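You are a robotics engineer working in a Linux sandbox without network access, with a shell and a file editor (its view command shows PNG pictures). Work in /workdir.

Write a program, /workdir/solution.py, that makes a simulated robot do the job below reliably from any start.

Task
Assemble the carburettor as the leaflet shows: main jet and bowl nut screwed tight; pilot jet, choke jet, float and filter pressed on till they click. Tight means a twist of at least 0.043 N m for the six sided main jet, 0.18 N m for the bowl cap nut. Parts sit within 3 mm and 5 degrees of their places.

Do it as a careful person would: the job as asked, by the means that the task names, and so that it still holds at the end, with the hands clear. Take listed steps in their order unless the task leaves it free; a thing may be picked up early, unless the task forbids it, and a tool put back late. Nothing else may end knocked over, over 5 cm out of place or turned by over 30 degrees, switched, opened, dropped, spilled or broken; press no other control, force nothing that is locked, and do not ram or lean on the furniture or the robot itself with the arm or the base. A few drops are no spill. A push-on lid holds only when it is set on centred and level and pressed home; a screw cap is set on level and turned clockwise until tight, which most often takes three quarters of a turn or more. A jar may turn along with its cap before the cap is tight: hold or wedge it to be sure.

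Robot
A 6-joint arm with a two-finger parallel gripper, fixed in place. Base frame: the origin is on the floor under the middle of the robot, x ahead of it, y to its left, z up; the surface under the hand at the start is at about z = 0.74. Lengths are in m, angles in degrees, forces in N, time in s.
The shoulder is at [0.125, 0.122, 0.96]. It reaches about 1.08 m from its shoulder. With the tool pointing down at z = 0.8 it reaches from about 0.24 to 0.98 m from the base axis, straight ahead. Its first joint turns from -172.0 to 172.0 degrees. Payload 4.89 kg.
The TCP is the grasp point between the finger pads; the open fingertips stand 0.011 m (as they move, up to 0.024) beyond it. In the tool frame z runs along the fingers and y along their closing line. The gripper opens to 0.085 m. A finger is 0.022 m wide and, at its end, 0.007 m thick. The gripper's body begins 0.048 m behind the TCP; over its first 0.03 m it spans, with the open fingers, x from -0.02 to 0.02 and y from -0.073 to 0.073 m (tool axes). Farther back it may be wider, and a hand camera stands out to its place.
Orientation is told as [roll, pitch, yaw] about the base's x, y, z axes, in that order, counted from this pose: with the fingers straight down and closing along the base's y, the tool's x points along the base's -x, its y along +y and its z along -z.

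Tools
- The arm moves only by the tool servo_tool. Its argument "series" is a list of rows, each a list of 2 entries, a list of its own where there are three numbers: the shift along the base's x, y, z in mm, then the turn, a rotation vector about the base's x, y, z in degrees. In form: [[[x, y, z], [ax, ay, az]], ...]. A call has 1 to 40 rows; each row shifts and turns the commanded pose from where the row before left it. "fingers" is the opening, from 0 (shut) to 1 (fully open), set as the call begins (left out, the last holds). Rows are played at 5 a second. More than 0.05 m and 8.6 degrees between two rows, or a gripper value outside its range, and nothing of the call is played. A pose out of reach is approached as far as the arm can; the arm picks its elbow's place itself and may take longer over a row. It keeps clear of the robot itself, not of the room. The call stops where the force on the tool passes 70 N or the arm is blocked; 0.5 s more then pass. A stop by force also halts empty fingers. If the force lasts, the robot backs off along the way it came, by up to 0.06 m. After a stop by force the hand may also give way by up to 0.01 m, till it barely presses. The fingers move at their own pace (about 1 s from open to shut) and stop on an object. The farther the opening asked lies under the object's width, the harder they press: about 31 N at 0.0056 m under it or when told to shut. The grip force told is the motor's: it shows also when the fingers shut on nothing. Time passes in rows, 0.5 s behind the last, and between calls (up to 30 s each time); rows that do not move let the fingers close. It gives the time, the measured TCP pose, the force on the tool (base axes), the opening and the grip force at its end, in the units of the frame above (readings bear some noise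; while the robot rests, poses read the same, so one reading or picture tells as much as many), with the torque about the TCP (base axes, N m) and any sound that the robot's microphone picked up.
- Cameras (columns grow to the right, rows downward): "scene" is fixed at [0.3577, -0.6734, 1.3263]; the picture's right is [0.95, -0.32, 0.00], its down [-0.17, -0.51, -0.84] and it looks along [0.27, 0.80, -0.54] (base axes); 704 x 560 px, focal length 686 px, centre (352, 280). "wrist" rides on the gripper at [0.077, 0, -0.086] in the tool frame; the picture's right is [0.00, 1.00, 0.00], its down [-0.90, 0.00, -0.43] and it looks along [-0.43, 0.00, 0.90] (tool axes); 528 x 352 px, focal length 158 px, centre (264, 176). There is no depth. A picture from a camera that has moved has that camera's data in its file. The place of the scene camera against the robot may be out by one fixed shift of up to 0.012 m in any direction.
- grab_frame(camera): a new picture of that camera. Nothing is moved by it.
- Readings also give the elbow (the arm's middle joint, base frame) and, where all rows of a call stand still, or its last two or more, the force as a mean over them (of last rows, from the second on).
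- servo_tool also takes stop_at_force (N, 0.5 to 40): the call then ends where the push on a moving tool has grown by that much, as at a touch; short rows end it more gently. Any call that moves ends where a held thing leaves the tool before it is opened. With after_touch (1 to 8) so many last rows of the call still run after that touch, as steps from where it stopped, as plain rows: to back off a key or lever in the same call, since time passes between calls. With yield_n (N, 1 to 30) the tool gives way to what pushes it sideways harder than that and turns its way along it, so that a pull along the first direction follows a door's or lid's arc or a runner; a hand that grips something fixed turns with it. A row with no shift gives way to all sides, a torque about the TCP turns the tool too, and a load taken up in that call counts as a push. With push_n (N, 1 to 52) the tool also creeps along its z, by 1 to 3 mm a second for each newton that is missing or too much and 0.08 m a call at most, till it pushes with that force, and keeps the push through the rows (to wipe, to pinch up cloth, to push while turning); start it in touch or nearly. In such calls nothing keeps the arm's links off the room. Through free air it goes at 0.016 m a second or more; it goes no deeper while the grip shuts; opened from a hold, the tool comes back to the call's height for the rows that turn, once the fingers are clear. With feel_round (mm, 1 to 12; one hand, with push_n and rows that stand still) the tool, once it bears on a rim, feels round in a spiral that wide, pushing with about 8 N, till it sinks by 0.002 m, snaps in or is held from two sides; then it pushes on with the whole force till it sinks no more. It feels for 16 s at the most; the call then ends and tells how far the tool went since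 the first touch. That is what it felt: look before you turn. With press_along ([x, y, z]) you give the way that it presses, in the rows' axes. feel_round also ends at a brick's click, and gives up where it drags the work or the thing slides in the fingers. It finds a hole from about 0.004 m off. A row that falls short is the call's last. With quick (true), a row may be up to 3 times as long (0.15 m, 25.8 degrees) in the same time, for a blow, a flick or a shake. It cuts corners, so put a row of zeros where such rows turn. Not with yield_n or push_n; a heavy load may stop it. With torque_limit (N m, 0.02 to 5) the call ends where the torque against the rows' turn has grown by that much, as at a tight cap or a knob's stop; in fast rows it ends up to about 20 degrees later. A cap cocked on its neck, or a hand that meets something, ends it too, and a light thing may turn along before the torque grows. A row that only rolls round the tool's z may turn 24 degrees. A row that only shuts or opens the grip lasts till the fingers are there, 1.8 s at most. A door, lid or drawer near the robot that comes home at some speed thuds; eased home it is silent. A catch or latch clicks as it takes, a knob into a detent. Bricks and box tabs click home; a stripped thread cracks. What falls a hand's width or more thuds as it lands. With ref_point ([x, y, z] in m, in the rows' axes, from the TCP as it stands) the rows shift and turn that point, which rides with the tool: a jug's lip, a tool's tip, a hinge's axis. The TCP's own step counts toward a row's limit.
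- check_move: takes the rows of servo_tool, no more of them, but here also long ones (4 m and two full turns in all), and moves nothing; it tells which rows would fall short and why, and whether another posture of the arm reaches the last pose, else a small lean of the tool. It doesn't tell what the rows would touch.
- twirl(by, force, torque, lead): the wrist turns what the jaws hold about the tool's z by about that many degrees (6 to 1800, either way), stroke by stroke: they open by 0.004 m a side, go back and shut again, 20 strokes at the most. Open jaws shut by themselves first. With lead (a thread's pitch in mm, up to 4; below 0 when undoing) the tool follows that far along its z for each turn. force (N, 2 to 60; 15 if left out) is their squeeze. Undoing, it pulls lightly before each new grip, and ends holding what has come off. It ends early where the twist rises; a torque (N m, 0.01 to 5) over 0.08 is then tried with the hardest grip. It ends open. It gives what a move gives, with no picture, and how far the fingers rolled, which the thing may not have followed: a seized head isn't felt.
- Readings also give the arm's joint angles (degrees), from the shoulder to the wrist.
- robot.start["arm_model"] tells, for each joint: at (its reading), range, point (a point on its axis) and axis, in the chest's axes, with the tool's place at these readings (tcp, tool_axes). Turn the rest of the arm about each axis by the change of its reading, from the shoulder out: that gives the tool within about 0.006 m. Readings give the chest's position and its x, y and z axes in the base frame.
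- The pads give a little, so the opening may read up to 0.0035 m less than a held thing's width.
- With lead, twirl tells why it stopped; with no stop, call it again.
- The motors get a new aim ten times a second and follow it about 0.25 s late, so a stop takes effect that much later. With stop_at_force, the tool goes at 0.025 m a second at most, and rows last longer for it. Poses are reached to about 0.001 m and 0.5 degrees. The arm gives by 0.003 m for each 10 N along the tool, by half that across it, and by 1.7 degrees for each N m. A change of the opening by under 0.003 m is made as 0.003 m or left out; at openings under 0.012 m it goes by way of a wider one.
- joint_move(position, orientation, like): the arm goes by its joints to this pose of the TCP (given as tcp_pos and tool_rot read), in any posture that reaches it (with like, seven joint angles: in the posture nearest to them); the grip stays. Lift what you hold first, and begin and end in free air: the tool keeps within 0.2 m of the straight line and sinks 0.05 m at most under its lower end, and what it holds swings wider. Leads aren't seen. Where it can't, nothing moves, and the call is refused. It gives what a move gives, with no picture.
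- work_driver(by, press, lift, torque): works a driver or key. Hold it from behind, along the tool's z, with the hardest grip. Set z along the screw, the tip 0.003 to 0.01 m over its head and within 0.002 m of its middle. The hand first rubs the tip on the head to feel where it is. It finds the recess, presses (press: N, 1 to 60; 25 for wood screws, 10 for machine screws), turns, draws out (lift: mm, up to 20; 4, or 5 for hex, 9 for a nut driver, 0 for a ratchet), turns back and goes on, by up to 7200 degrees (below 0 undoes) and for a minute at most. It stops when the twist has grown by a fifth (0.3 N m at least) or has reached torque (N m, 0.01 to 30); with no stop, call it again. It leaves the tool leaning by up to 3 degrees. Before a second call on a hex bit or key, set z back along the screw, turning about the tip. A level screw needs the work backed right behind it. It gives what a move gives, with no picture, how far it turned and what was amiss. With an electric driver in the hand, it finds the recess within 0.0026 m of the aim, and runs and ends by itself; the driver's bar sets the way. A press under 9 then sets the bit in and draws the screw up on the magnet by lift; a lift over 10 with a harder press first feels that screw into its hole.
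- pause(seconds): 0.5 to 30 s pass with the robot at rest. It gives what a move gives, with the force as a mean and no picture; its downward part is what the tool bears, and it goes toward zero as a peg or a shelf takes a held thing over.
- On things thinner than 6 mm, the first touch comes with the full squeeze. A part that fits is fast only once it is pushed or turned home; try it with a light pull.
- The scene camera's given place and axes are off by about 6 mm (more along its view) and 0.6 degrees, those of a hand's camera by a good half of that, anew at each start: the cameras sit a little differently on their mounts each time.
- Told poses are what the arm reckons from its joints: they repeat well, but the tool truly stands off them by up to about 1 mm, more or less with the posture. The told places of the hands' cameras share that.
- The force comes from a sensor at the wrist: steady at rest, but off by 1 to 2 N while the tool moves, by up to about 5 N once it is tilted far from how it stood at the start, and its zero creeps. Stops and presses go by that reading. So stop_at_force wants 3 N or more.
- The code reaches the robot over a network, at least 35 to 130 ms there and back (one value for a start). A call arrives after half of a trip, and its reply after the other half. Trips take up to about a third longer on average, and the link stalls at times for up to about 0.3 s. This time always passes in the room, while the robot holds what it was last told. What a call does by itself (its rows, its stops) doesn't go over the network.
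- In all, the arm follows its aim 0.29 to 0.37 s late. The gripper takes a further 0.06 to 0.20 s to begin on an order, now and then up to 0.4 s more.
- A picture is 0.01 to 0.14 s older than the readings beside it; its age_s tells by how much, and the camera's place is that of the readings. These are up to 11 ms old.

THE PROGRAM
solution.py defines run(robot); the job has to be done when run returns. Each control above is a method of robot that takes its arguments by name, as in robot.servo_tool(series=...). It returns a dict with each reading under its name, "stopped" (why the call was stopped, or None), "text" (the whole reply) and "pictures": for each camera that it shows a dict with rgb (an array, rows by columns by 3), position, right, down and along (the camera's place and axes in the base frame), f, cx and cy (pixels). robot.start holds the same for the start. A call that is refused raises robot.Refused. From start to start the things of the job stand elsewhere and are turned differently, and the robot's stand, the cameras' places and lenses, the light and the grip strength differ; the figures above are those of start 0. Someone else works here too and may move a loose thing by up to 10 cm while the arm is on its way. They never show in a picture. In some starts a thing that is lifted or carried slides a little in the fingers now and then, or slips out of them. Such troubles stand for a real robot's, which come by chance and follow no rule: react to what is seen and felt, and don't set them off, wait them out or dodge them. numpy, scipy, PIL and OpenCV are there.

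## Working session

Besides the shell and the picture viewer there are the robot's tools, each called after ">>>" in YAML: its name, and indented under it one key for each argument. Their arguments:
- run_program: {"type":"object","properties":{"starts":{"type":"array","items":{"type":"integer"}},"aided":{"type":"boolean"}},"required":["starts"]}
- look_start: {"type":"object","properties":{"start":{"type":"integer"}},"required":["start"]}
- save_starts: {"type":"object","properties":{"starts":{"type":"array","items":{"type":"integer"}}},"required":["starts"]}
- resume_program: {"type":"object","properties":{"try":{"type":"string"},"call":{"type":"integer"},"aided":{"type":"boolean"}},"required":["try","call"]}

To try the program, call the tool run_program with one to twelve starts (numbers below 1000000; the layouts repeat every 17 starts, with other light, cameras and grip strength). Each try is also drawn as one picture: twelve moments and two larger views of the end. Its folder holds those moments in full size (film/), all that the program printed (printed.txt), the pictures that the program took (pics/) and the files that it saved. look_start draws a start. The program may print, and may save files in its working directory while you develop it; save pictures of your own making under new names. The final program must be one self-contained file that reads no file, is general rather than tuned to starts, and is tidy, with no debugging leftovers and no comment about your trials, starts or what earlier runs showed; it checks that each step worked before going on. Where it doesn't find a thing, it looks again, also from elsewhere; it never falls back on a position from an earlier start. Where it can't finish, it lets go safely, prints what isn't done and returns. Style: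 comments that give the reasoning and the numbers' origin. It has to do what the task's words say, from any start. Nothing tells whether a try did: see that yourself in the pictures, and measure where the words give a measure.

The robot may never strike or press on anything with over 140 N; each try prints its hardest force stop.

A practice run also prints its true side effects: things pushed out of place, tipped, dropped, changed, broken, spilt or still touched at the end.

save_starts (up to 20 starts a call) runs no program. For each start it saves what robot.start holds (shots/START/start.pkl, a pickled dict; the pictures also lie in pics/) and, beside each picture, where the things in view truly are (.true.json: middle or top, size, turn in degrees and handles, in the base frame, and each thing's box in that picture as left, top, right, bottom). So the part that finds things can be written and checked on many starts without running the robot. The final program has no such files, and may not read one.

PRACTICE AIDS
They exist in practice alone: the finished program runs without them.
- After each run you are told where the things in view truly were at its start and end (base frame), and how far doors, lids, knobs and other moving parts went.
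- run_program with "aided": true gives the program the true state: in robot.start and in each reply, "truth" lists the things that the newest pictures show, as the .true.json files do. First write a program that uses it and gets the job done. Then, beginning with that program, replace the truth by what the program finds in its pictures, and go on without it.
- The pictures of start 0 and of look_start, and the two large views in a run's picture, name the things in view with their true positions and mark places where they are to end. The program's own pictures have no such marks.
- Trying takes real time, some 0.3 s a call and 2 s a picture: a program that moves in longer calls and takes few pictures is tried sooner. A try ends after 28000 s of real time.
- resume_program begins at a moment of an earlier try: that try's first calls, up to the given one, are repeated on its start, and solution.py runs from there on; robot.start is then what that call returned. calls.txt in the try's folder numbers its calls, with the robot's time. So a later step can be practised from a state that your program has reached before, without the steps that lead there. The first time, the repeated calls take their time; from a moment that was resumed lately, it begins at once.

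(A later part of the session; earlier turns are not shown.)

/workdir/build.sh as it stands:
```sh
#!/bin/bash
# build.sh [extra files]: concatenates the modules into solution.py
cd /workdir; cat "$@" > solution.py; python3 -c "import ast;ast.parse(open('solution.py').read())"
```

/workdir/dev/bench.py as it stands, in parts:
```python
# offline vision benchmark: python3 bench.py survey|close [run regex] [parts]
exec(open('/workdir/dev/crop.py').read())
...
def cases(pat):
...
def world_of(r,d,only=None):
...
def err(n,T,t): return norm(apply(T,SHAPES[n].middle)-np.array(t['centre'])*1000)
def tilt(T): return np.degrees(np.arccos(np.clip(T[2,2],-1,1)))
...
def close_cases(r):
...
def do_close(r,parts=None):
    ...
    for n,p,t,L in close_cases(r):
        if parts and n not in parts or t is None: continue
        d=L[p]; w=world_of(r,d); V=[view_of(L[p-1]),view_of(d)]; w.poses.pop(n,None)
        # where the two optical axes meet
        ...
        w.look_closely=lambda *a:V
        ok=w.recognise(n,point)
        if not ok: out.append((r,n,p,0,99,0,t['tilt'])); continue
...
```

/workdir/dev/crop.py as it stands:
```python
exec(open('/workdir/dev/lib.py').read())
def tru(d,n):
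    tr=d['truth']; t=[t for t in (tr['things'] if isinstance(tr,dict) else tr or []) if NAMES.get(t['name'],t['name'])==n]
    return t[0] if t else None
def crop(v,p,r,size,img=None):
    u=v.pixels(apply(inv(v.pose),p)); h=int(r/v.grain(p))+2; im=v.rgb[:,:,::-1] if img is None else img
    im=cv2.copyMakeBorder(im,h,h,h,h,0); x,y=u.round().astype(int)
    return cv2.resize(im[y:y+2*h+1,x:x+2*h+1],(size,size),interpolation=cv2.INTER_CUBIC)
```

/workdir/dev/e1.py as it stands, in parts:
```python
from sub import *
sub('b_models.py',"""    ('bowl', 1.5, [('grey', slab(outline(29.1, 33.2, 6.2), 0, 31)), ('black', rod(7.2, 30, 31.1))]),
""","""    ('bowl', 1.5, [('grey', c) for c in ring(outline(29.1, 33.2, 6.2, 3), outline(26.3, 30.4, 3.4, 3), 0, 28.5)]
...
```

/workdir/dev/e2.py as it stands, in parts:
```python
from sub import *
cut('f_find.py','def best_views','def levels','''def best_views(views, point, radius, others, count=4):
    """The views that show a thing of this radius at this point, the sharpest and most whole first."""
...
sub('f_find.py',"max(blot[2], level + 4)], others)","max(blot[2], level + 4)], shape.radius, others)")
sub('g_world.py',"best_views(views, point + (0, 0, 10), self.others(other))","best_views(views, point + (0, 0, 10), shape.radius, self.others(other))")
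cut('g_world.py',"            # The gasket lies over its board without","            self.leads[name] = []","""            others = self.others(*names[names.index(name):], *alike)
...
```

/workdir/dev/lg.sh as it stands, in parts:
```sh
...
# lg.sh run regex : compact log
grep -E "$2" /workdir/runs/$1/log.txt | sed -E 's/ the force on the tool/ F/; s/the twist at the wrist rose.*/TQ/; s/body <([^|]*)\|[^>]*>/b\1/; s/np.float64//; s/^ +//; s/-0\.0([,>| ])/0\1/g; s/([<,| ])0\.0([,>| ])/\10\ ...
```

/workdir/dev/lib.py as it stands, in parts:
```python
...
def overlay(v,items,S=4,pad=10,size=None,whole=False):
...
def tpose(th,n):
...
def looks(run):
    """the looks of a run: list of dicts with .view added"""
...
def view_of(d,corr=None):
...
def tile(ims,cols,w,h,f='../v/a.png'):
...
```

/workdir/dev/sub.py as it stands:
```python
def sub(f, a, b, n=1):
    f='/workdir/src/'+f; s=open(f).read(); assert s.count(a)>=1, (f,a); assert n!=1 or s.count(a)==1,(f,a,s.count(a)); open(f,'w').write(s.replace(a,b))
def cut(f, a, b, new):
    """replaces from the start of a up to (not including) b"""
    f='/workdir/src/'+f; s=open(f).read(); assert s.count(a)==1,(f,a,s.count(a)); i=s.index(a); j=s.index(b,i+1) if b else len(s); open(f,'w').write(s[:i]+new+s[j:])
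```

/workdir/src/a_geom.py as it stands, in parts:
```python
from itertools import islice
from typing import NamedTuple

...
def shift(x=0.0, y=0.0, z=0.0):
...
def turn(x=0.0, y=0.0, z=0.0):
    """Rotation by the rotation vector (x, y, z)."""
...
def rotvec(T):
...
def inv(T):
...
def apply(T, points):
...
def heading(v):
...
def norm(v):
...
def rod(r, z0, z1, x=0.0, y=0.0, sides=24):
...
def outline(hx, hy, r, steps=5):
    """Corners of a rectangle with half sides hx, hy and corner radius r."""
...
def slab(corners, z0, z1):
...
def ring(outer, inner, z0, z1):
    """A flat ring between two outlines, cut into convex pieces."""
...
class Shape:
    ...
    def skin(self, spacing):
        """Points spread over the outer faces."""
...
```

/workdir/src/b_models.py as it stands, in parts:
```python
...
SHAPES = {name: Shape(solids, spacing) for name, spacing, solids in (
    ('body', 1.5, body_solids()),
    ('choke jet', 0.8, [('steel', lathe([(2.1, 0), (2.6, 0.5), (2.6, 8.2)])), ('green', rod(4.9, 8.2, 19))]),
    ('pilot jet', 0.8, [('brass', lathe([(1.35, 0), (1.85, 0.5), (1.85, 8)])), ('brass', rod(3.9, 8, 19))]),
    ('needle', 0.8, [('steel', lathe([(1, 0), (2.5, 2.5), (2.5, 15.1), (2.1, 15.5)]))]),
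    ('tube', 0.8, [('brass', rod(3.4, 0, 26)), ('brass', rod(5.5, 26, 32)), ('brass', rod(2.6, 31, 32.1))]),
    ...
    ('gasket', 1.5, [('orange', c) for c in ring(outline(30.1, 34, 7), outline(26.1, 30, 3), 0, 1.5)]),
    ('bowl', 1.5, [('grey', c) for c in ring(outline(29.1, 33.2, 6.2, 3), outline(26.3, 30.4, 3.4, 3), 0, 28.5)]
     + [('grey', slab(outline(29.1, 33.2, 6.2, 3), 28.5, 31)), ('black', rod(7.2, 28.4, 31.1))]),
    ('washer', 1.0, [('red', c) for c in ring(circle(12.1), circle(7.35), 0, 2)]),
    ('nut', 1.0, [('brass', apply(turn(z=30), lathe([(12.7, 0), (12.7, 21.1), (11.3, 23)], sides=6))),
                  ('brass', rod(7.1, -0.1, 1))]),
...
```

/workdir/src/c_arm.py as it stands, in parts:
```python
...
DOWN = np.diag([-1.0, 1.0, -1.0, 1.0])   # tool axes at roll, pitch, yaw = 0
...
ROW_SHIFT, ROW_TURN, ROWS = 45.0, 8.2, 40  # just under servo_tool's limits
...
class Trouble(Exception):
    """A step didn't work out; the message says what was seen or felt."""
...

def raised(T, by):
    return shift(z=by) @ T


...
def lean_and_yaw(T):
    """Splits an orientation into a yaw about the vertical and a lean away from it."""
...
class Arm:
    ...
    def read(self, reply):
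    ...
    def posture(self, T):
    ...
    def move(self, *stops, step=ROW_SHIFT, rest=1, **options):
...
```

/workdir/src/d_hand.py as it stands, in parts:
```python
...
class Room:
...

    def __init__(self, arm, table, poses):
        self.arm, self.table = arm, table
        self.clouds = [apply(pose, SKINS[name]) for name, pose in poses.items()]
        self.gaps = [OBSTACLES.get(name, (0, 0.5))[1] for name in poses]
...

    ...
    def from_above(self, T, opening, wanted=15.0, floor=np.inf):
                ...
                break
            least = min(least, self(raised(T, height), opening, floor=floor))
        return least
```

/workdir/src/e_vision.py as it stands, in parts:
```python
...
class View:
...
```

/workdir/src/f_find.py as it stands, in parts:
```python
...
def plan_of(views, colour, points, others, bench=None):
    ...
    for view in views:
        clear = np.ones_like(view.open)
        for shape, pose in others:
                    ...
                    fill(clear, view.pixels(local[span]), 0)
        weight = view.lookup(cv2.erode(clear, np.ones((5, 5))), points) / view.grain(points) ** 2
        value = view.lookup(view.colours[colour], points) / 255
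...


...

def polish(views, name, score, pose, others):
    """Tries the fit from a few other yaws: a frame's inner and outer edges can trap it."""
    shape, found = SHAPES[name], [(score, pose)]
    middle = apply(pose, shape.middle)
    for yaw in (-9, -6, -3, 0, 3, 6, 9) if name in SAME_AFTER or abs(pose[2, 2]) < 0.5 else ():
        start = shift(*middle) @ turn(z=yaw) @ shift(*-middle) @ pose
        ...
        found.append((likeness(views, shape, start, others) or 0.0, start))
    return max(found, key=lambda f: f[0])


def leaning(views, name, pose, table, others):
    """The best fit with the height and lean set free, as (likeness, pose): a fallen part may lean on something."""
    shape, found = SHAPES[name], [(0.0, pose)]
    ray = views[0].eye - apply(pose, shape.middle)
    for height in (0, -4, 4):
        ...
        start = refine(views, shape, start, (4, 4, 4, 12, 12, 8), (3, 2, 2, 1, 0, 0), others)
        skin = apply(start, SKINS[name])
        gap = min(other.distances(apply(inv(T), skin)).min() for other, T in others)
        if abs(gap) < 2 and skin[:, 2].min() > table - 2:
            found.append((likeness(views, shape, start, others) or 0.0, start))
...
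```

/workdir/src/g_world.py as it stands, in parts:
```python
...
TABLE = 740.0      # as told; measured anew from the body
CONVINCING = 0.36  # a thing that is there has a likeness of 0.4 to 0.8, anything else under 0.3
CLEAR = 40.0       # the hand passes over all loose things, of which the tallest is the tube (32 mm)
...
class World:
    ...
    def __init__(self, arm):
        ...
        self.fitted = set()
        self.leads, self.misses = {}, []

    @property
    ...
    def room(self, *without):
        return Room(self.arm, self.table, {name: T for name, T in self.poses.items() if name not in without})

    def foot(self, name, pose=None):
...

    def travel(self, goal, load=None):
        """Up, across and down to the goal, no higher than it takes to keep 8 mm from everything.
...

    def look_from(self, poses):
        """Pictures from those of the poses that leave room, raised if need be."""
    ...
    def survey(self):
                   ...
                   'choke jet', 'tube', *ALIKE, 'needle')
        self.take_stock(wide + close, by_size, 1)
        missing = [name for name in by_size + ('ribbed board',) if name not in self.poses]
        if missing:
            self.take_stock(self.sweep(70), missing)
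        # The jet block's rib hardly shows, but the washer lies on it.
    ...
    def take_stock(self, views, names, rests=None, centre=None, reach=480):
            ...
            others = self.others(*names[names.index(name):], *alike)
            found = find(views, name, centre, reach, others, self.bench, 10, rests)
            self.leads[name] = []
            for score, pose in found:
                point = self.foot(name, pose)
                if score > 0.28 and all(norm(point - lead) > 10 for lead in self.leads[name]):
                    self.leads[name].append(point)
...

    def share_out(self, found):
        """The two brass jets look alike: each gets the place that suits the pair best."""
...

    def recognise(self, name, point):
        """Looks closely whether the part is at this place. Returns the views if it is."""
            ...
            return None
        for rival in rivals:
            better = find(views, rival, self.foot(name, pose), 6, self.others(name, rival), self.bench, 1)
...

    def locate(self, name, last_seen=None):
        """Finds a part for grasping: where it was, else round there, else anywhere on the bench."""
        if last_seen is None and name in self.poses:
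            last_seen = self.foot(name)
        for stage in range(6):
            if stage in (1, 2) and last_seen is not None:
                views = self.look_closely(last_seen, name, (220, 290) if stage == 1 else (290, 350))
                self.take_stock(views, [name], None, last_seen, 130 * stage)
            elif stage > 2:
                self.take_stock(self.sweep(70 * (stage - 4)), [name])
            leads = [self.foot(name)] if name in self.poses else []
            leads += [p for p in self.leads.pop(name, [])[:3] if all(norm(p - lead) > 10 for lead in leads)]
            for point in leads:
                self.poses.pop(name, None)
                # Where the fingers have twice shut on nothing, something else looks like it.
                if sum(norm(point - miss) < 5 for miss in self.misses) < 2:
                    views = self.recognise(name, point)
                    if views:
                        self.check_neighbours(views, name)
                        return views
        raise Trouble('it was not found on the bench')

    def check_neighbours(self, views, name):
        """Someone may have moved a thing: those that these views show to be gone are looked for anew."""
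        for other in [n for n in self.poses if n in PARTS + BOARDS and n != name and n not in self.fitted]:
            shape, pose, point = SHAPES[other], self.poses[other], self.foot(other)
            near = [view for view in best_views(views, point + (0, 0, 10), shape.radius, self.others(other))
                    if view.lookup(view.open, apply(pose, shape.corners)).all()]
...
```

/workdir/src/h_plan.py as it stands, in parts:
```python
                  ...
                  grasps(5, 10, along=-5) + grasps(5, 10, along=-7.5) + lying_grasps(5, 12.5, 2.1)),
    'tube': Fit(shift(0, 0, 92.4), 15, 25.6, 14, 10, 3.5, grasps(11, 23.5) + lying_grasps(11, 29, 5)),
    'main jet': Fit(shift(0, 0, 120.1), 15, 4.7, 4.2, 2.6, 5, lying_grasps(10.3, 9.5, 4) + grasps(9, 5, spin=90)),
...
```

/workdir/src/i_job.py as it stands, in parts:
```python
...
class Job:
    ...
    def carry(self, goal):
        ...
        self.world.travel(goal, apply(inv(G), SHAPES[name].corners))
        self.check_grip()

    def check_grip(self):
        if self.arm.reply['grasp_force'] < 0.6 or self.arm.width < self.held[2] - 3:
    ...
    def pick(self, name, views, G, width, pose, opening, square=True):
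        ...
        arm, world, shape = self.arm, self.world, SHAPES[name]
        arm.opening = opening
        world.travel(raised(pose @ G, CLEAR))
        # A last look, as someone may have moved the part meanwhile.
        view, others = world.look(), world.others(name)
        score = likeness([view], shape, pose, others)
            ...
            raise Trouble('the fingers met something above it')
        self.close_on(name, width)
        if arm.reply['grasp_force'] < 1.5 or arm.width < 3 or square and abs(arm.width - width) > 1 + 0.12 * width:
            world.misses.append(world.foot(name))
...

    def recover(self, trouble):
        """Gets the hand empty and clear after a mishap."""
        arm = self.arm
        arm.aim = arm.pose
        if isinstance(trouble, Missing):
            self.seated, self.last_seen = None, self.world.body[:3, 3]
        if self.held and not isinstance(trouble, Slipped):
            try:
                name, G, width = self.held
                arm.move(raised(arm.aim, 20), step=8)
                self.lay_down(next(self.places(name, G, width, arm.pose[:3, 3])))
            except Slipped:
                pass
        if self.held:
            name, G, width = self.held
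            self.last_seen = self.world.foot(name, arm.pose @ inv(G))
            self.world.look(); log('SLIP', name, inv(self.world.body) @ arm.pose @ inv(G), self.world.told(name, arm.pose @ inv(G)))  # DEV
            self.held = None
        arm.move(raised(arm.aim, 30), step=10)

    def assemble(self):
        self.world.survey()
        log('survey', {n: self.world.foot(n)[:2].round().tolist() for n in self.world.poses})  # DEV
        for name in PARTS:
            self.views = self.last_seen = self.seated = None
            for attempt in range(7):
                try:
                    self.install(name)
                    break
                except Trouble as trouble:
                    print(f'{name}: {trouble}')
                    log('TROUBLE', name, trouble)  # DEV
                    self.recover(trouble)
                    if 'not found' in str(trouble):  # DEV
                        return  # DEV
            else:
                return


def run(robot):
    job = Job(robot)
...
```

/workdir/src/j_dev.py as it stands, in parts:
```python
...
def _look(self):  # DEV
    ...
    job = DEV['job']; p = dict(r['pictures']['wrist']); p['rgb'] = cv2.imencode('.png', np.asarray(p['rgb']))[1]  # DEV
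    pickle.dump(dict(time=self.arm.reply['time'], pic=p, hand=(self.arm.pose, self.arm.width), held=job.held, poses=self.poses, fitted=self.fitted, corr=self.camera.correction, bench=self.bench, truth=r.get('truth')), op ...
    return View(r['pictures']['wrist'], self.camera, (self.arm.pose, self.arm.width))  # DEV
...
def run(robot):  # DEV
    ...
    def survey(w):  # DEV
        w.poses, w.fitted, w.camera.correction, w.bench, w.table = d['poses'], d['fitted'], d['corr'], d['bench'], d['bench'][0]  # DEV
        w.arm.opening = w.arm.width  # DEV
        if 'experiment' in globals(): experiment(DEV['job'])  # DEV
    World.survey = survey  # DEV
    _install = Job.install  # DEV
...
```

```bash
cd /workdir/dev && cat > e3.py <<'E'
from sub import *
# --- plan_of: the flat tops of boards and of the plate stay open to view
cut('f_find.py',"        clear = np.ones_like(view.open)","        weight = view.lookup(cv2.erode(clear","""        clear, tops = np.ones((2, *view.open.shape), np.uint8)
        for shape, pose in others:
            local = apply(inv(view.pose) @ pose, shape.corners)
            local[:, 2] = np.maximum(local[:, 2], 5)
            for (own, corners), span in zip(shape.solids, shape.spans):
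                # A part still shows where it lies on the red plate or on a board.
                if own != colour and own in ('red', 'wood') and np.ptp(corners, axis=0)[:2].min() > 30:
                    fill(tops, view.pixels(local[span]), 0)
                    fill(tops, view.pixels(local[span][corners[:, 2] == corners[:, 2].max()]), 1)
                elif own != 'wood' or colour not in ('red', 'orange'):
                    fill(clear, view.pixels(local[span]), 0)
        if colour in ('steel', 'grey', 'black'):
            clear *= tops
""")
sub('g_world.py',"CONVINCING = 0.36  # a thing that is there has a likeness of 0.4 to 0.8, anything else under 0.3",
 "CONVINCING = 0.33  # a thing that is there has a likeness of 0.4 to 0.8, most others under 0.3")
sub('g_world.py',"""        self.leads, self.misses = {}, []
""","""        self.leads = {}        # other places where a thing may be
        self.origins = {}      # where each part that has been in the hand was first taken
        self.first_views = []  # the bench as it was before that
        self.misses = []       # places where the fingers shut on nothing
        self.failed = []       # tool poses from which a part could not be taken
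""")
sub('g_world.py',"""        return Room(self.arm, self.table, {name: T for name, T in self.poses.items() if name not in without})
""","""        poses = {name: T for name, T in self.poses.items() if name not in without}
        return Room(self.arm, self.table, poses, self.failed)
""")
sub('d_hand.py',"""    def __init__(self, arm, table, poses):
        self.arm, self.table = arm, table
""","""    def __init__(self, arm, table, poses, failed=()):
        self.arm, self.table, self.failed = arm, table, failed
""")
sub('d_hand.py',"""            least = min(least, self(raised(T, height), opening, floor=floor))
        return least
""","""            least = min(least, self(raised(T, height), opening, floor=floor))
        # A pose that has failed before comes last.
        for U in self.failed:
            if norm((T - U)[:3, 3]) < 6 and norm(rotvec(T @ inv(U))) < 20:
                least = min(least, 0.4 * min(least, 2))
        return least
""")
cut('g_world.py',"    def travel(self, goal","    def look_from",'''    def ways(self, start, end):
        """Lists of corners from one pose to another, the most direct and lowest first."""
        def lifted(T, height):
            poses = (raised(T, z) for z in np.linspace(max(height - T[2, 3], 0), 0, 8))
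            return next((U for U in poses if self.arm.posture(U)[2] < 0.97), T)

        middle = shift(*(start + end)[:3, 3] / 2) @ turn(z=heading(end[:3, 3])) @ DOWN
        upright = shift(*end[:3, 3]) @ turn(z=lean_and_yaw(end)[1]) @ DOWN
        back = shift(*-150 * self.body[:3, 0])
        for between in ([], [middle], [upright], [back @ middle, back @ end], [back @ start, back @ upright]):
            for height in (0, 60, 90, 130, 170, 220, 280, 340):
                yield [lifted(T, self.table + height) for T in (start, *between, end)]

    def travel(self, goal, load=None):
        """Up, across and down to the goal, no higher than it takes to keep 8 mm from everything.

        Nearer than that, the hand goes slowly and stops at a touch. With a load, it goes at 0.12 m
        a second: a part that slips out then falls near by.
        """
        arm, room = self.arm, Room(self.arm, self.table + CLEAR - 12, self.poses)
        opening = arm.opening, arm.width
        above = next((T for T in (raised(goal, z) for z in range(0, 200, 8)) if room(T, opening, load) >= 8), goal)
        for way in self.ways(arm.aim, above):
            poses = way[:1] + [T for A, B in zip(way, way[1:]) for T in arm.between(A, B, 15)]
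            if all(room(T, opening, load) >= 8 for T in poses[::-1]):
                # The arm lags behind its aim, so it rests for two rows at each corner, lest that be cut.
                corners = [T for T in way if min(np.abs(T - U).max() for U in (arm.aim, above)) > 0.01]
                step = ROW_SHIFT if load is None else 24
                if (arm.move(*[T for T in corners for _ in range(3)], above, step=step, rest=2)
                        or above[2, 3] > goal[2, 3] and arm.lower(goal[2, 3], 6, 5)):
                    raise Trouble('the hand met something on its way')
                return
        raise Trouble('there is no free way for the hand')

''')
sub('g_world.py',"""        self.take_stock(wide + close, by_size, 1)
""","""        self.first_views = wide + close
        self.take_stock(self.first_views, by_size, 1)
""")
sub('g_world.py',"self.take_stock(self.sweep(70), missing)","self.take_stock(self.sweep(70) + wide, missing, 1)")
sub('g_world.py',"""            found = find(views, name, centre, reach, others, self.bench, 10, rests)
""","""            found = self.weigh(name, find(views, name, centre, reach, others, self.bench, 10, rests), others)
""")
sub('g_world.py',"score > 0.28 and","score > CONVINCING - 0.07 and")
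sub('g_world.py',"    def share_out(",'''    def weigh(self, name, found, others):
        """Marks down unlikely candidates: an untouched part that doesn't rest as parts are set out, and
        for a fallen one, whatever looked like it before it fell (such as the corner of a board)."""
        shape, weighed = SHAPES[name], []
        for score, pose in found:
            if name not in self.origins:
                score -= 0.08 * (abs(pose[2, 2] - RESTS[name][0][0][2, 2]) > 0.5)
            elif score > 0.2 and norm(self.foot(name, pose) - self.origins[name]) > shape.radius + 8:
                before = best_views(self.first_views, apply(pose, shape.middle), shape.radius, others)
                score -= max((likeness(before, shape, pose, others) or 0) - 0.2, 0)
            weighed.append((score, pose))
        return sorted(weighed, key=lambda f: -f[0])

    def share_out(''')
cut('g_world.py',"    def recognise(","        for rival in rivals:",'''    def recognise(self, name, point, wanted):
        """Looks closely whether the part is at this place with the wanted likeness. Returns the views if it is."""
        views = self.look_closely(point, name)
        reach = SHAPES[name].radius + 12
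        rivals = [n for n in ALIKE if n != name and n not in self.fitted] if name in ALIKE else []
        rivals_here = [n for n in rivals if n in self.poses and norm(self.foot(n) - point) < 7]
        others = self.others(name, *rivals_here)
        found = self.weigh(name, find(views, name, point, reach, others, self.bench, 3), others)
        log('  see', name, [round(float(f[0]), 2) for f in found[:4]])  # DEV
        if not found:
            return None
        score, pose = polish(views, name, found[0][1], others)
        for _, start in found[:3] if score < 0.65 else ():
            free_score, free = leaning(views, name, start, self.table, others)
            askew = max(norm(free[:3, 2] - start[:3, 2]) / 0.12, abs(underside(name, free) - underside(name, start)) / 2)
            if askew > 1 and free_score > max(score + (0.05 if name in self.origins else 0.12), 0.42):
                log('  leaning', score, free_score, free)  # DEV
                score, pose = free_score, free
        if self.weigh(name, [(score, pose)], others)[0][0] < wanted:
            return None
''')
cut('f_find.py','def polish','    middle = apply(pose, shape.middle)\n    for yaw in (-9','''def polish(views, name, pose, others):
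    """Tries the fit from a few other yaws: a frame's inner and outer edges can trap it."""
    shape = SHAPES[name]
    found = [(likeness(views, shape, pose, others) or 0.0, pose)]
''')
cut('g_world.py',"    def locate(","    def check_neighbours",'''    def locate(self, name, last_seen=None):
        """Finds a part for grasping: where it was, else round there, else anywhere on the bench.

        The wider the search has been, the less likeness is asked.
        """
        if last_seen is None and name in self.poses:
            last_seen = self.foot(name)
        for stage, wanted in enumerate((0.44, 0.42, 0.4, 0.37, CONVINCING, CONVINCING)):
            rests = 1 if name not in self.origins and stage < 4 else None
            if stage in (1, 2) and last_seen is not None:
                views = self.look_closely(last_seen, name, (220, 290) if stage == 1 else (290, 350))
                self.take_stock(views, [name], rests, last_seen, 130 * stage)
            elif stage > 2:
                self.take_stock(self.sweep(70 * (stage - 4)), [name], rests)
            leads = [self.foot(name)] if name in self.poses else []
            leads += [p for p in self.leads.pop(name, [])[:3] if all(norm(p - lead) > 10 for lead in leads)]
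            for point in leads:
                self.poses.pop(name, None)
                # Where the fingers have three times shut on nothing, something else looks like it.
                if sum(norm(point - miss) < 5 for miss in self.misses) < 3:
                    views = self.recognise(name, point, wanted)
                    if views:
                        self.check_neighbours(views, name)
                        return views
        raise Lost('it was not found on the bench')

''')
sub('c_arm.py','def raised(T, by):','''class Lost(Trouble):
    """The part is nowhere to be seen."""


def raised(T, by):''')
sub('h_plan.py',"25.6, 14, 10, 3.5,","25.6, 14, 10, 8,")
s=open('bench.py').read().replace("ok=w.recognise(n,point)","ok=w.recognise(n,point,.33)").replace("        if parts and n not in parts or t is None: continue\n","        if parts and n not in parts or t is None or sum(q[1]==n for q in out)>2: continue\n"); open('bench.py','w').write(s)
E
python3 e3.py; export OMP_NUM_THREADS=1 OPENBLAS_NUM_THREADS=1; time python3 bench.py close
```

```text
choke jet 30 score min/10%/med 0.48 0.57 0.64 err med 0.8 | 
pilot jet 31 score min/10%/med 0.61 0.65 0.68 err med 1.0 | 
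needle 24 score min/10%/med 0.43 0.47 0.59 err med 1.1 | 41_35/p21 s0.43 e1.1 t0/0
tube 28 score min/10%/med 0.57 0.59 0.65 err med 1.1 | 
main jet 28 score min/10%/med 0.55 0.58 0.66 err med 1.3 | 
float 27 score min/10%/med 0.43 0.45 0.52 err med 1.3 | 41_20/p35 s0.44 e1.4 t0/0 41_26/p35 s0.44 e1.1 t0/0 41_36/p35 s0.43 e0.9 t0/0
gasket 23 score min/10%/med 0.49 0.55 0.69 err med 0.9 | 
bowl 30 score min/10%/med 0.42 0.63 0.74 err med 0.8 | 37_32/p62 s0.43 e9.1 t0/16 37_32/p66 s0.42 e10.2 t0/18
washer 23 score min/10%/med 0.61 0.67 0.71 err med 1.0 | 
nut 19 score min/10%/med 0.60 0.69 0.76 err med 1.6 | 37_29/p68 s0.76 e2.3 t0/0
filter 23 score min/10%/med 0.57 0.60 0.65 err med 1.2 | 
real	2m51.283s
user	5m34.872s
sys	0m1.120s
```

```bash
cd /workdir/dev && cat > e4.py <<'E'
from sub import *
cut('f_find.py',"    ray = views[0].eye - apply(pose, shape.middle)","        skin = apply(start","""    middle = apply(pose, shape.middle)
    ray = views[0].eye - middle
    leans = [turn(*16 * turn(z=angle)[:3, 0]) for angle in range(0, 360, 60)]
    for lean, height in [(np.eye(4), z) for z in (0, -4, 4)] + [(lean, 0.2 * shape.radius) for lean in leans]:
        start = shift(*middle + ray * height / ray[2]) @ lean @ shift(*-middle) @ pose
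        start = refine(views, shape, start, (4, 4, 4, 12, 12, 8), (4, 3, 2, 1, 0, 0), others)
""")
E
python3 e4.py; cat > t24.py <<'E'
exec(open('/workdir/dev/bench.py').read().split("if __name__")[0])
def log(*a): print('   ',*[x for x in a if not isinstance(x,np.ndarray)])
for r,n,ps in (('037_start32','bowl',(62,66,70,88,96,100,104,107)),):
  L=looks(r)
  for p in ps:
    d=L[p]; w=world_of(r,d); V=[view_of(L[p-1]),view_of(d)]; w.poses.pop(n,None); t=tru(d,n); w.origins[n]=np.zeros(3)
    if 'ribbed board' not in w.poses: b=tru(d,'ribbed board'); w.poses['ribbed board']=tpose({'b':b},'b')
    w.look_closely=lambda *a:V; t0=time.time(); ok=w.recognise(n,np.r_[np.array(t['centre'][:2])*1000,w.table],.33)
    print(p,t['tilt'],ok and '%.1f %.0f'%(err(n,w.poses[n],t),tilt(w.poses[n])),'%.1fs'%(time.time()-t0))
E
python3 t24.py
```

```text
      see bowl [0.41, 0.36, 0.35, 0.34]
      leaning 0.4508099311697659 0.7453362693464224
62 16 1.1 16 3.8s
      see bowl [0.37, 0.36, 0.36, 0.32]
66 18 15.5 90 3.4s
      see bowl [0.38, 0.37, 0.35, 0.32]
70 18 16.3 90 3.8s
      see bowl [0.33, 0.31, 0.3, 0.27]
      leaning 0.33898977259563307 0.44111264809452416
88 164 1.2 164 4.1s
      see bowl [0.49, 0.36, 0.35, 0.34]
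96 175 4.3 0 6.0s
      see bowl [0.36, 0.35, 0.33, 0.29]
100 180 5.9 180 7.6s
      see bowl [0.59, 0.44, 0.42, 0.42]
104 180 1.1 180 4.8s
      see bowl [0.38, 0.31, 0.28, 0.27]
107 159 13.0 0 2.9s
```

```bash
cd /workdir/dev && cat > t25.py <<'E'
exec(open('/workdir/dev/bench.py').read().split("if __name__")[0])
r,n='037_start32','bowl'; L=looks(r); ims=[]; sh=SHAPES[n]
for p in (66,70,96,107):
    d=L[p]; w=world_of(r,d); V=[view_of(L[p-1]),view_of(d)]; w.poses.pop(n,None); t=tru(d,n)
    b=tru(d,'ribbed board'); w.poses['ribbed board']=tpose({'b':b},'b'); o=w.others()
    F=find(V,n,np.r_[np.array(t['centre'][:2])*1000,w.table],sh.radius+12,o,w.bench,3)
    print(p,[(round(s,2),int(tilt(T)),int(err(n,T,t))) for s,T in F[:8]])
    R=[leaning(V,n,T,w.table,o) for s,T in F[:8]]
    print('   ',[(round(s,2),int(tilt(T)),int(err(n,T,t))) for s,T in R])
    ims.append(overlay(V[1],[(sh,max(R,key=lambda x:x[0])[1])],size=300,pad=25))
tile(ims,4,300,300)
E
python3 t25.py | sed 's/np.float64//g'
```

```text
66 [((0.37), 90, 13), ((0.36), 90, 13), ((0.36), 0, 11), ((0.32), 90, 11), ((0.32), 89, 11), ((0.3), 0, 11), ((0.24), 90, 11), ((0.22), 89, 11)]
    [(0.0, 90, 13), (0.0, 90, 13), (0.0, 0, 11), (0.0, 90, 11), (0.0, 89, 11), (0.0, 0, 11), (0.0, 90, 11), ((0.24), 100, 26)]
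70 [((0.38), 90, 13), ((0.37), 90, 13), ((0.35), 0, 12), ((0.32), 90, 11), ((0.31), 0, 12), ((0.31), 89, 11), ((0.25), 90, 11), ((0.24), 90, 10)]
    [(0.0, 90, 13), (0.0, 90, 13), (0.0, 0, 12), (0.0, 90, 11), (0.0, 0, 12), (0.0, 89, 11), (0.0, 90, 11), (0.0, 90, 10)]
96 [((0.49), 0, 4), ((0.36), 0, 6), ((0.35), 89, 10), ((0.34), 180, 3), ((0.31), 89, 10), ((0.27), 179, 9), ((0.26), 90, 24), ((0.24), 90, 16)]
    [((0.48), 2, 3), (0.0, 0, 6), ((0.37), 89, 9), ((0.43), 176, 0), ((0.32), 90, 12), (0.0, 179, 9), (0.0, 90, 24), ((0.24), 89, 15)]
107 [((0.38), 0, 11), ((0.31), 0, 12), ((0.28), 180, 10), ((0.27), 89, 17), ((0.26), 89, 14), ((0.24), 90, 10), ((0.24), 89, 9), ((0.23), 179, 10)]
    [(0.0, 0, 11), ((0.3), 19, 9), ((0.29), 163, 0), (0.0, 89, 17), ((0.22), 81, 24), ((0.23), 96, 19), (0.0, 89, 9), ((0.52), 159, 1)]
```

View /workdir/v/a.png

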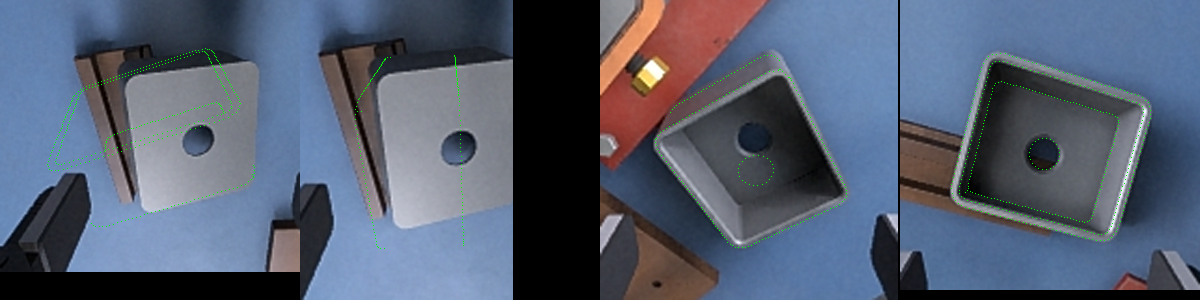

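```bash
cd /workdir/dev && cat > e5.py <<'E'
from sub import *
cut('b_models.py',"    ('bowl', 1.5,","    ('washer', 1.0","""    ('bowl', 1.5, [('grey', slab(outline(29.1, 33.2, 6.2), 0, 31)), ('black', rod(7.2, 30, 31.1)),
                   ('black', slab(outline(26.3, 30.4, 3.4), -0.1, 1))]),
""")
cut('f_find.py',"        if abs(gap) < 2 and skin","    return max(found, key=lambda f: f[0])\n\n\ndef find_leaflets","""        # It has to touch something, though a board that it fell on may have been jolted.
        if abs(gap) < 10 and skin[:, 2].min() > table - 2:
            found.append(((likeness(views, shape, start, others) or 0.0) - 0.02 * max(abs(gap) - 1.5, 0), start))
""")
sub('g_world.py',"for _, start in found[:3] if score < 0.65 else ():","for _, start in found[:8 if name in self.origins else 2] if score < 0.65 else ():")
E
python3 e5.py; sed -i "s/(62,66,70,88,96,100,104,107)/(58,62,66,70,88,96,100,104,107)/" t24.py; python3 t24.py | grep -v leaning;  export OMP_NUM_THREADS=1 OPENBLAS_NUM_THREADS=1; python3 bench.py close '^0(37|41)' bowl
```

```text
      see bowl [0.78, 0.47, 0.36, 0.23]
58 0 1.6 0 2.6s
      see bowl [0.34, 0.33, 0.31, 0.29]
62 16 1.1 16 10.7s
      see bowl [0.36, 0.33, 0.32, 0.28]
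66 18 15.6 90 8.9s
      see bowl [0.36, 0.32, 0.31, 0.26]
70 18 16.3 90 7.6s
      see bowl [0.45, 0.4, 0.34, 0.34]
88 164 1.2 164 8.1s
      see bowl [0.41, 0.28, 0.28, 0.28]
96 175 4.0 180 12.3s
      see bowl [0.61, 0.45, 0.41, 0.35]
100 180 1.3 180 8.9s
      see bowl [0.59, 0.53, 0.44, 0.43]
104 180 1.0 180 8.5s
      see bowl [0.32, 0.31, 0.27, 0.27]
107 159 15.6 180 6.3s
bowl 26 score min/10%/med 0.35 0.62 0.73 err med 0.9 | 37_32/p62 s0.35 e9.0 t0/16 37_32/p66 s0.41 e15.6 t90/18
```

```bash
cd /workdir/dev && cat > t25.py <<'E'
exec(open('/workdir/dev/bench.py').read().split("if __name__")[0])
r,n='037_start32','bowl'; L=looks(r); sh=SHAPES[n]
for p in (66,96,107):
    d=L[p]; w=world_of(r,d); V=[view_of(L[p-1]),view_of(d)]; w.poses.pop(n,None); t=tru(d,n)
    b=tru(d,'ribbed board'); w.poses['ribbed board']=tpose({'b':b},'b'); o=w.others()
    F=find(V,n,np.r_[np.array(t['centre'][:2])*1000,w.table],sh.radius+12,o,w.bench,3); R=[]
    for k,(s,pose) in enumerate(F[:10]):
        middle = apply(pose, sh.middle); ray = V[0].eye - middle
        leans = [turn(*16 * turn(z=angle)[:3, 0]) for angle in range(0, 360, 60)]
        for lean, height in [(np.eye(4), z) for z in (0, -4, 4)] + [(lean, 0.2 * sh.radius) for lean in leans]:
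            T = shift(*middle + ray * height / ray[2]) @ lean @ shift(*-middle) @ pose
            T = refine(V, sh, T, (4, 4, 4, 12, 12, 8), (4, 3, 2, 1, 0, 0), o); skin=apply(T,SKINS[n])
            R.append((round(likeness(V,sh,T,o),2),k,int(tilt(T)),int(err(n,T,t)),round(min(x.distances(apply(inv(U), skin)).min() for x, U in o),1),round(skin[:,2].min()-w.table,1)))
    print(p,b['tilt'],t['tilt'],sorted(R,reverse=True)[:5],[(round(s,2),int(tilt(T))) for s,T in F[:10]])
E
python3 t25.py | sed 's/np.float64//g'
```

```text
66 0 18 [((0.38), 4, 18, 2, (-3.7), (-3.7)), ((0.37), 0, 91, 17, (-3.0), (3.1)), ((0.37), 0, 91, 12, (-3.6), (-6.8)), ((0.37), 0, 90, 13, (-3.3), (-4.7)), ((0.36), 2, 90, 16, (-3.5), (-1.2))] [((0.36), 90), ((0.33), 89), ((0.32), 89), ((0.28), 90), ((0.23), 0), ((0.22), 0), ((0.2), 0), ((0.17), 89), ((0.17), 179), ((0.15), 179)]
96 0 175 [((0.44), 0, 177, 1, (0.0), (1.1)), ((0.43), 0, 178, 2, (-1.0), (0.5)), ((0.39), 1, 102, 21, (7.1), (5.0)), ((0.38), 0, 167, 3, (3.1), (-0.8)), ((0.38), 0, 166, 2, (5.7), (-3.8))] [((0.41), 179), ((0.28), 90), ((0.28), 0), ((0.28), 179), ((0.23), 89), ((0.23), 0), ((0.21), 90), ((0.21), 89), ((0.19), 90), ((0.19), 90)]
107 0 159 [((0.36), 5, 162, 2, (-3.6), (-2.4)), ((0.36), 4, 78, 17, (8.8), (1.9)), ((0.35), 4, 76, 19, (11.4), (6.7)), ((0.35), 2, 79, 18, (8.7), (1.4)), ((0.34), 0, 177, 8, (-2.8), (2.7))] [((0.32), 179), ((0.31), 0), ((0.27), 89), ((0.27), 89), ((0.27), 89), ((0.26), 179), ((0.25), 90), ((0.24), 90), ((0.23), 89)]
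```

```bash
cd /workdir/dev && cat > t26.py <<'E'
exec(open('/workdir/dev/bench.py').read().split("if __name__")[0])
r,n='037_start32','bowl'; L=looks(r); sh=SHAPES[n]; ims=[]
for p in (66,96,107):
    d=L[p]; w=world_of(r,d); V=[view_of(L[p-1]),view_of(d)]; w.poses.pop(n,None); t=tru(d,n); o=w.others(); R=[]
    for yaw in range(0,180,20):
      for a in range(0,360,60):
        T=shift(*np.array(t['centre'])*1000)@turn(*min(t['tilt'],180-t['tilt'])*turn(z=a)[:3,0])@turn(z=yaw)@turn(x=180*(t['tilt']>90))@shift(z=-15.5)
        T = refine(V, sh, T, (4, 4, 4, 12, 12, 8), (4, 3, 2, 1, 0, 0), o); R.append((likeness(V,sh,T,o),T))
    s,T=max(R,key=lambda x:x[0]); print(p,round(s,2),int(tilt(T)),round(err(n,T,t),1),round(underside(n,T)-w.table,1))
    for v in V:
        e=edge_errors(v,v.pose,sh,T,0,o); print('   col %.2f shown %.2f edge %.2f'%(*Patch(v,sh,T,others=o).match(T)[:2],e[3].sum()/e[5].sum())); ims.append(overlay(v,[(sh,T)],size=250,pad=15))
tile(ims,6,250,250)
E
python3 t26.py
```

```text
66 0.68 18 0.8 0.3
   col 0.91 shown 1.00 edge 0.76
   col 0.42 shown 1.00 edge 0.64
96 0.45 174 1.7 -1.4
   col 0.52 shown 1.00 edge 0.36
   col 0.54 shown 1.00 edge 0.34
107 0.41 157 1.0 -0.6
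   col 0.63 shown 0.99 edge 0.24
   col 0.44 shown 1.00 edge 0.28
```

View /workdir/v/a.png

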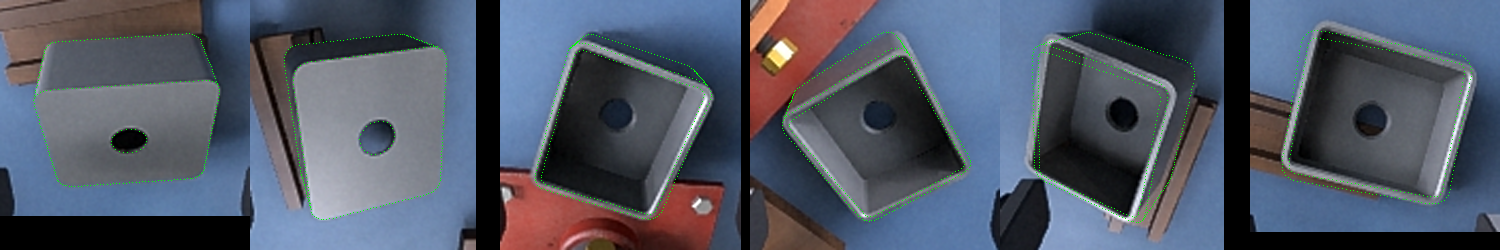

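```bash
cd /workdir/dev && cat > e6.py <<'E'
from sub import *
cut('b_models.py',"    ('bowl', 1.5,","    ('washer', 1.0","""    ('bowl', 1.5, [('grey', c) for c in ring(outline(29.1, 33.2, 6.2, 3), outline(26.3, 30.4, 3.4, 3), 0, 28.5)]
     + [('grey', slab(outline(29.1, 33.2, 6.2, 3), 28.5, 31)), ('black', rod(7.2, 30, 31.1)),
        ('black', slab(outline(26.4, 30.5, 3.4, 3), 28.4, 29)), ('black', rod(7.2, 28.2, 28.4))]),
""")
cut('f_find.py',"def leaning","def find_leaflets",'''def leaning(views, name, starts, table, others):
    """The best fit with the height and lean set free, as (likeness, pose): a fallen part may lean on something.

    The fit is nudged every way from each start, and then twice more from the best two.
    """
    shape, found = SHAPES[name], [(0.0, starts[0])]
    nudges = ([(turn(*14 * turn(z=angle)[:3, 0]), 0.15 * shape.radius) for angle in range(0, 360, 60)]
              + [(turn(z=angle), 0) for angle in (-20, 20)] + [(np.eye(4), height) for height in (0, -4, 4)])
    for _ in range(3):
        for start in starts:
            middle = apply(start, shape.middle)
            ray = views[0].eye - middle
            for nudge, height in nudges:
                pose = shift(*middle + ray * height / ray[2]) @ nudge @ shift(*-middle) @ start
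                pose = refine(views, shape, pose, (4, 4, 4, 12, 12, 8), (4, 3, 2, 1, 0), others)
                skin = apply(pose, SKINS[name])
                # It has to touch something, though a board that it fell on may have been jolted.
                gap = min(other.distances(apply(inv(T), skin)).min() for other, T in others)
                amiss = max(abs(gap) - 1.5, 0) + 2 * max(table - 1.5 - skin[:, 2].min(), 0)
                found.append(((likeness(views, shape, pose, others) or 0.0) - 0.02 * amiss, pose))
        found.sort(key=lambda f: -f[0])
        starts = [pose for _, pose in found[:2]]
    return found[0]


''')
cut('g_world.py',"        for _, start in found[:8","        if self.weigh(name, [(score, pose)]","""        if score < (0.62 if name in self.origins else 0.4):
            # The best candidate for each way of resting.
            starts = {tuple(T[2, :3].round(1)): T for _, T in found[::-1]}
            free_score, free = leaning(views, name, list(starts.values()), self.table, others)
            askew = max(norm(free[2, :3] - pose[2, :3]) / 0.12, abs(underside(name, free) - underside(name, pose)) / 2)
            if askew > 1 and free_score > max(score + 0.06, 0.42):
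                log('  leaning', score, free_score, free)  # DEV
                score, pose = free_score, free
""")
E
python3 e6.py; python3 t24.py | grep -v see;  export OMP_NUM_THREADS=1 OPENBLAS_NUM_THREADS=1; python3 bench.py close '^0(37|41)' bowl
```

```text
58 0 1.7 0 2.6s
      leaning 0.3968518898910215 0.6798759489546707
62 16 1.1 16 10.5s
      leaning 0.39706746435066037 0.6649282714627442
66 18 0.8 18 10.5s
      leaning 0.40149787194103076 0.6653574376384979
70 18 0.5 18 12.8s
88 164 9.5 0 12.5s
      leaning 0.31553712793503985 0.5011913009106792
96 175 1.4 176 15.8s
100 180 1.4 0 12.0s
      leaning 0.6085049677060692 0.6938341822484524
104 180 0.8 0 13.4s
107 159 11.7 0 9.5s
bowl 26 score min/10%/med 0.00 0.62 0.73 err med 0.9 | 37_32/p62 s0.34 e9.1 t0/16 37_32/p66 s0.00 e99.0 t0/18
```

```bash
cd /workdir/dev && cat > e7.py <<'E'
from sub import *
sub('f_find.py',"def find_leaflets",'''def right_way_up(views, pose):
    """The bowl has the same outline either way up. Open side up, it's darker inside than at its rim."""
    top = 31 * (pose[2, 2] > 0)
    rim, within = (apply(pose, slab(outline(29.1 - d, 33.2 - d, 12, 6), top, top)) for d in (1.4, 6))
    rim, within = (np.hstack([view.lookup(view.rgb.sum(2), points) for view in views]) for points in (rim, within))
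    shown = (rim > 0) & (within > 0)
    log('  rim', np.median(within[shown] / rim[shown]))  # DEV
    if abs(pose[2, 2]) > 0.8 and shown.any() and (np.median(within[shown] / rim[shown]) < 0.85) == (top > 0):
        return pose @ shift(z=31) @ turn(x=180)
    return pose


def find_leaflets''')
sub('f_find.py',"outline(29.1 - d, 33.2 - d, 12, 6), top, top)) for d in (1.4, 6))","outline(29.1 - d, 33.2 - d, 6.5 - d, 4), top, top)) for d in (1.4, 6))")
sub('f_find.py',"""    rim, within = (apply(pose, slab(outline(29.1 - d, 33.2 - d, 6.5 - d, 4), top, top)) for d in (1.4, 6))
""","""    sides = np.array([(s, t) for s in (-1, 1) for t in np.linspace(-0.7, 0.7, 8)])
    sides = np.vstack([sides, sides[:, ::-1]])
    rim, within = (apply(pose, np.c_[sides * (29.1 - d, 33.2 - d), np.full(len(sides), top)]) for d in (1.4, 6))
""")
sub('g_world.py',"""            return None
        for rival in rivals:""","""            return None
        if name == 'bowl':
            pose = right_way_up(views, pose)
        for rival in rivals:""")
E
python3 e7.py; cat > t27.py <<'E'
exec(open('/workdir/dev/bench.py').read().split("if __name__")[0])
def log(*a):
    if a[0]=='  rim': print('%.2f'%a[1],end=' ')
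for r in cases('^0(32|37|41)'):
    for n,p,t,L in [c for c in close_cases(r) if c[0]=='bowl'][:1]:
        d=L[p]; w=world_of(r,d); V=[view_of(L[p-1]),view_of(d)]; w.poses.pop(n,None); w.look_closely=lambda *a:V
        w.recognise(n,np.r_[np.array(t['centre'][:2])*1000,w.table],.33)
E
python3 t27.py; echo; python3 t24.py | grep -v -E "see|leaning"
```

```text
0.98 0.98 0.98 0.99 0.97 0.97 0.98 1.01 0.99 0.98 0.99 0.98 0.96 0.97 0.98 0.98 0.98 0.98 0.99 0.98 0.97 0.97 0.97 
      rim 0.9801114358786993
58 0 1.7 0 2.5s
      rim 0.9764057443365696
62 16 1.1 16 14.2s
      rim 0.9830555623736941
66 18 0.8 18 11.5s
      rim 0.9773551099879862
70 18 0.5 18 11.3s
      rim 0.9673834418359966
88 164 9.5 0 13.2s
      rim 0.510503430393979
96 175 1.4 176 19.6s
      rim 0.30157906987889116
100 180 1.5 180 16.3s
      rim 0.5377310924369747
104 180 0.9 180 14.3s
      rim 0.9556805616615376
107 159 11.7 0 9.6s
```

```bash
cd /workdir/dev && cat > e8.py <<'E'
from sub import *
sub('a_geom.py',"from itertools import islice\n","from contextlib import suppress\nfrom itertools import islice\n")
sub('i_job.py',"""        arm.opening = opening
        world.travel(raised(pose @ G, CLEAR))
""","""        arm.opening = opening
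        world.failed.append(pose @ G)  # till it has worked
        world.travel(raised(pose @ G, CLEAR))
""")
sub('i_job.py',"""        self.close_on(name, width)
""","""        world.origins.setdefault(name, world.foot(name))
        self.close_on(name, width)
""")
sub('i_job.py',"""        self.check_grip()
        world.look(); log('lifted'""","""        self.check_grip()
        world.failed.pop()
        world.look(); log('lifted'""")
cut('i_job.py',"    def recover(",None,'''    def recover(self, trouble):
        """Gets the hand empty and clear after a mishap."""
        arm = self.arm
        arm.aim = arm.pose
        if isinstance(trouble, Missing):
            self.seated, self.last_seen = None, self.world.body[:3, 3]
        if self.held and not isinstance(trouble, Slipped):
            with suppress(Slipped):
                self.put_aside()
        if self.held:
            name, G, _ = self.held
            self.last_seen, self.held = self.world.foot(name, arm.pose @ inv(G)), None
            self.world.look(); log('SLIP', name, inv(self.world.body) @ arm.pose @ inv(G), self.world.told(name, arm.pose @ inv(G)))  # DEV
        # The robot may tell of the same slip once more as the hand moves off.
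        with suppress(Slipped):
            arm.move(raised(arm.aim, 30), step=10)

    def put_aside(self):
        """Lays the held part on free bench or, with no way there, on what is under it."""
        arm, (name, G, width) = self.arm, self.held
        arm.move(raised(arm.aim, 20), step=8)
        for place in islice(self.places(name, G, width, arm.pose[:3, 3]), 0, 20, 5):
            try:
                return self.lay_down(place)
            except Slipped:
                raise
            except Trouble:
                arm.move(raised(arm.aim, 20), step=8)
        arm.lower(self.world.table, TOUCH, 5)
        self.last_seen = self.world.foot(name, arm.pose @ inv(G))
        self.let_go(8)

    def assemble(self):
        """Fits the parts in their order. Later ones cover earlier ones, so it ends at one that won't go in."""
        self.world.survey()
        log('survey', {n: self.world.foot(n)[:2].round().tolist() for n in self.world.poses})  # DEV
        for name in PARTS:
            self.views = self.last_seen = self.seated = None
            patience = 10
            while name not in self.world.fitted and patience > 0:
                try:
                    self.install(name)
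                except (Trouble, self.arm.robot.Refused) as trouble:
                    print(f'{name}: {trouble}')
                    log('TROUBLE', name, trouble)  # DEV
                    patience -= 5 if isinstance(trouble, Lost) else 1
                    self.recover(trouble)
            if name not in self.world.fitted:
                if DEV.get('go on'): log('GIVEN UP', name); continue  # DEV
                return


def run(robot):
    job = Job(robot)
    DEV['job'] = job  # DEV
    try:
        job.assemble()
    except (Trouble, robot.Refused) as trouble:
        print(trouble)
        job.recover(trouble)
    job.arm.move(raised(job.arm.aim, 80), step=20)
    left = [name for name in PARTS if name not in job.world.fitted]
    print('Not fitted: ' + ', '.join(left) if left else 'The carburettor is assembled.')
''')
sub('j_dev.py',"""        w.arm.opening = w.arm.width  # DEV
""","""        w.arm.opening = w.arm.width  # DEV
        w.first_views = [View(dict(x['pic'], rgb=cv2.imdecode(x['pic']['rgb'], 1)), w.camera, x['hand']) for x in L[:15]]; w.origins = d.get('origins', {})  # DEV
""")
sub('j_dev.py',"bench=self.bench, truth","bench=self.bench, origins=self.origins, truth")
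E
python3 e8.py; cd ..; ./build.sh src/[a-j]_*.py
```

```text
(no output)
```

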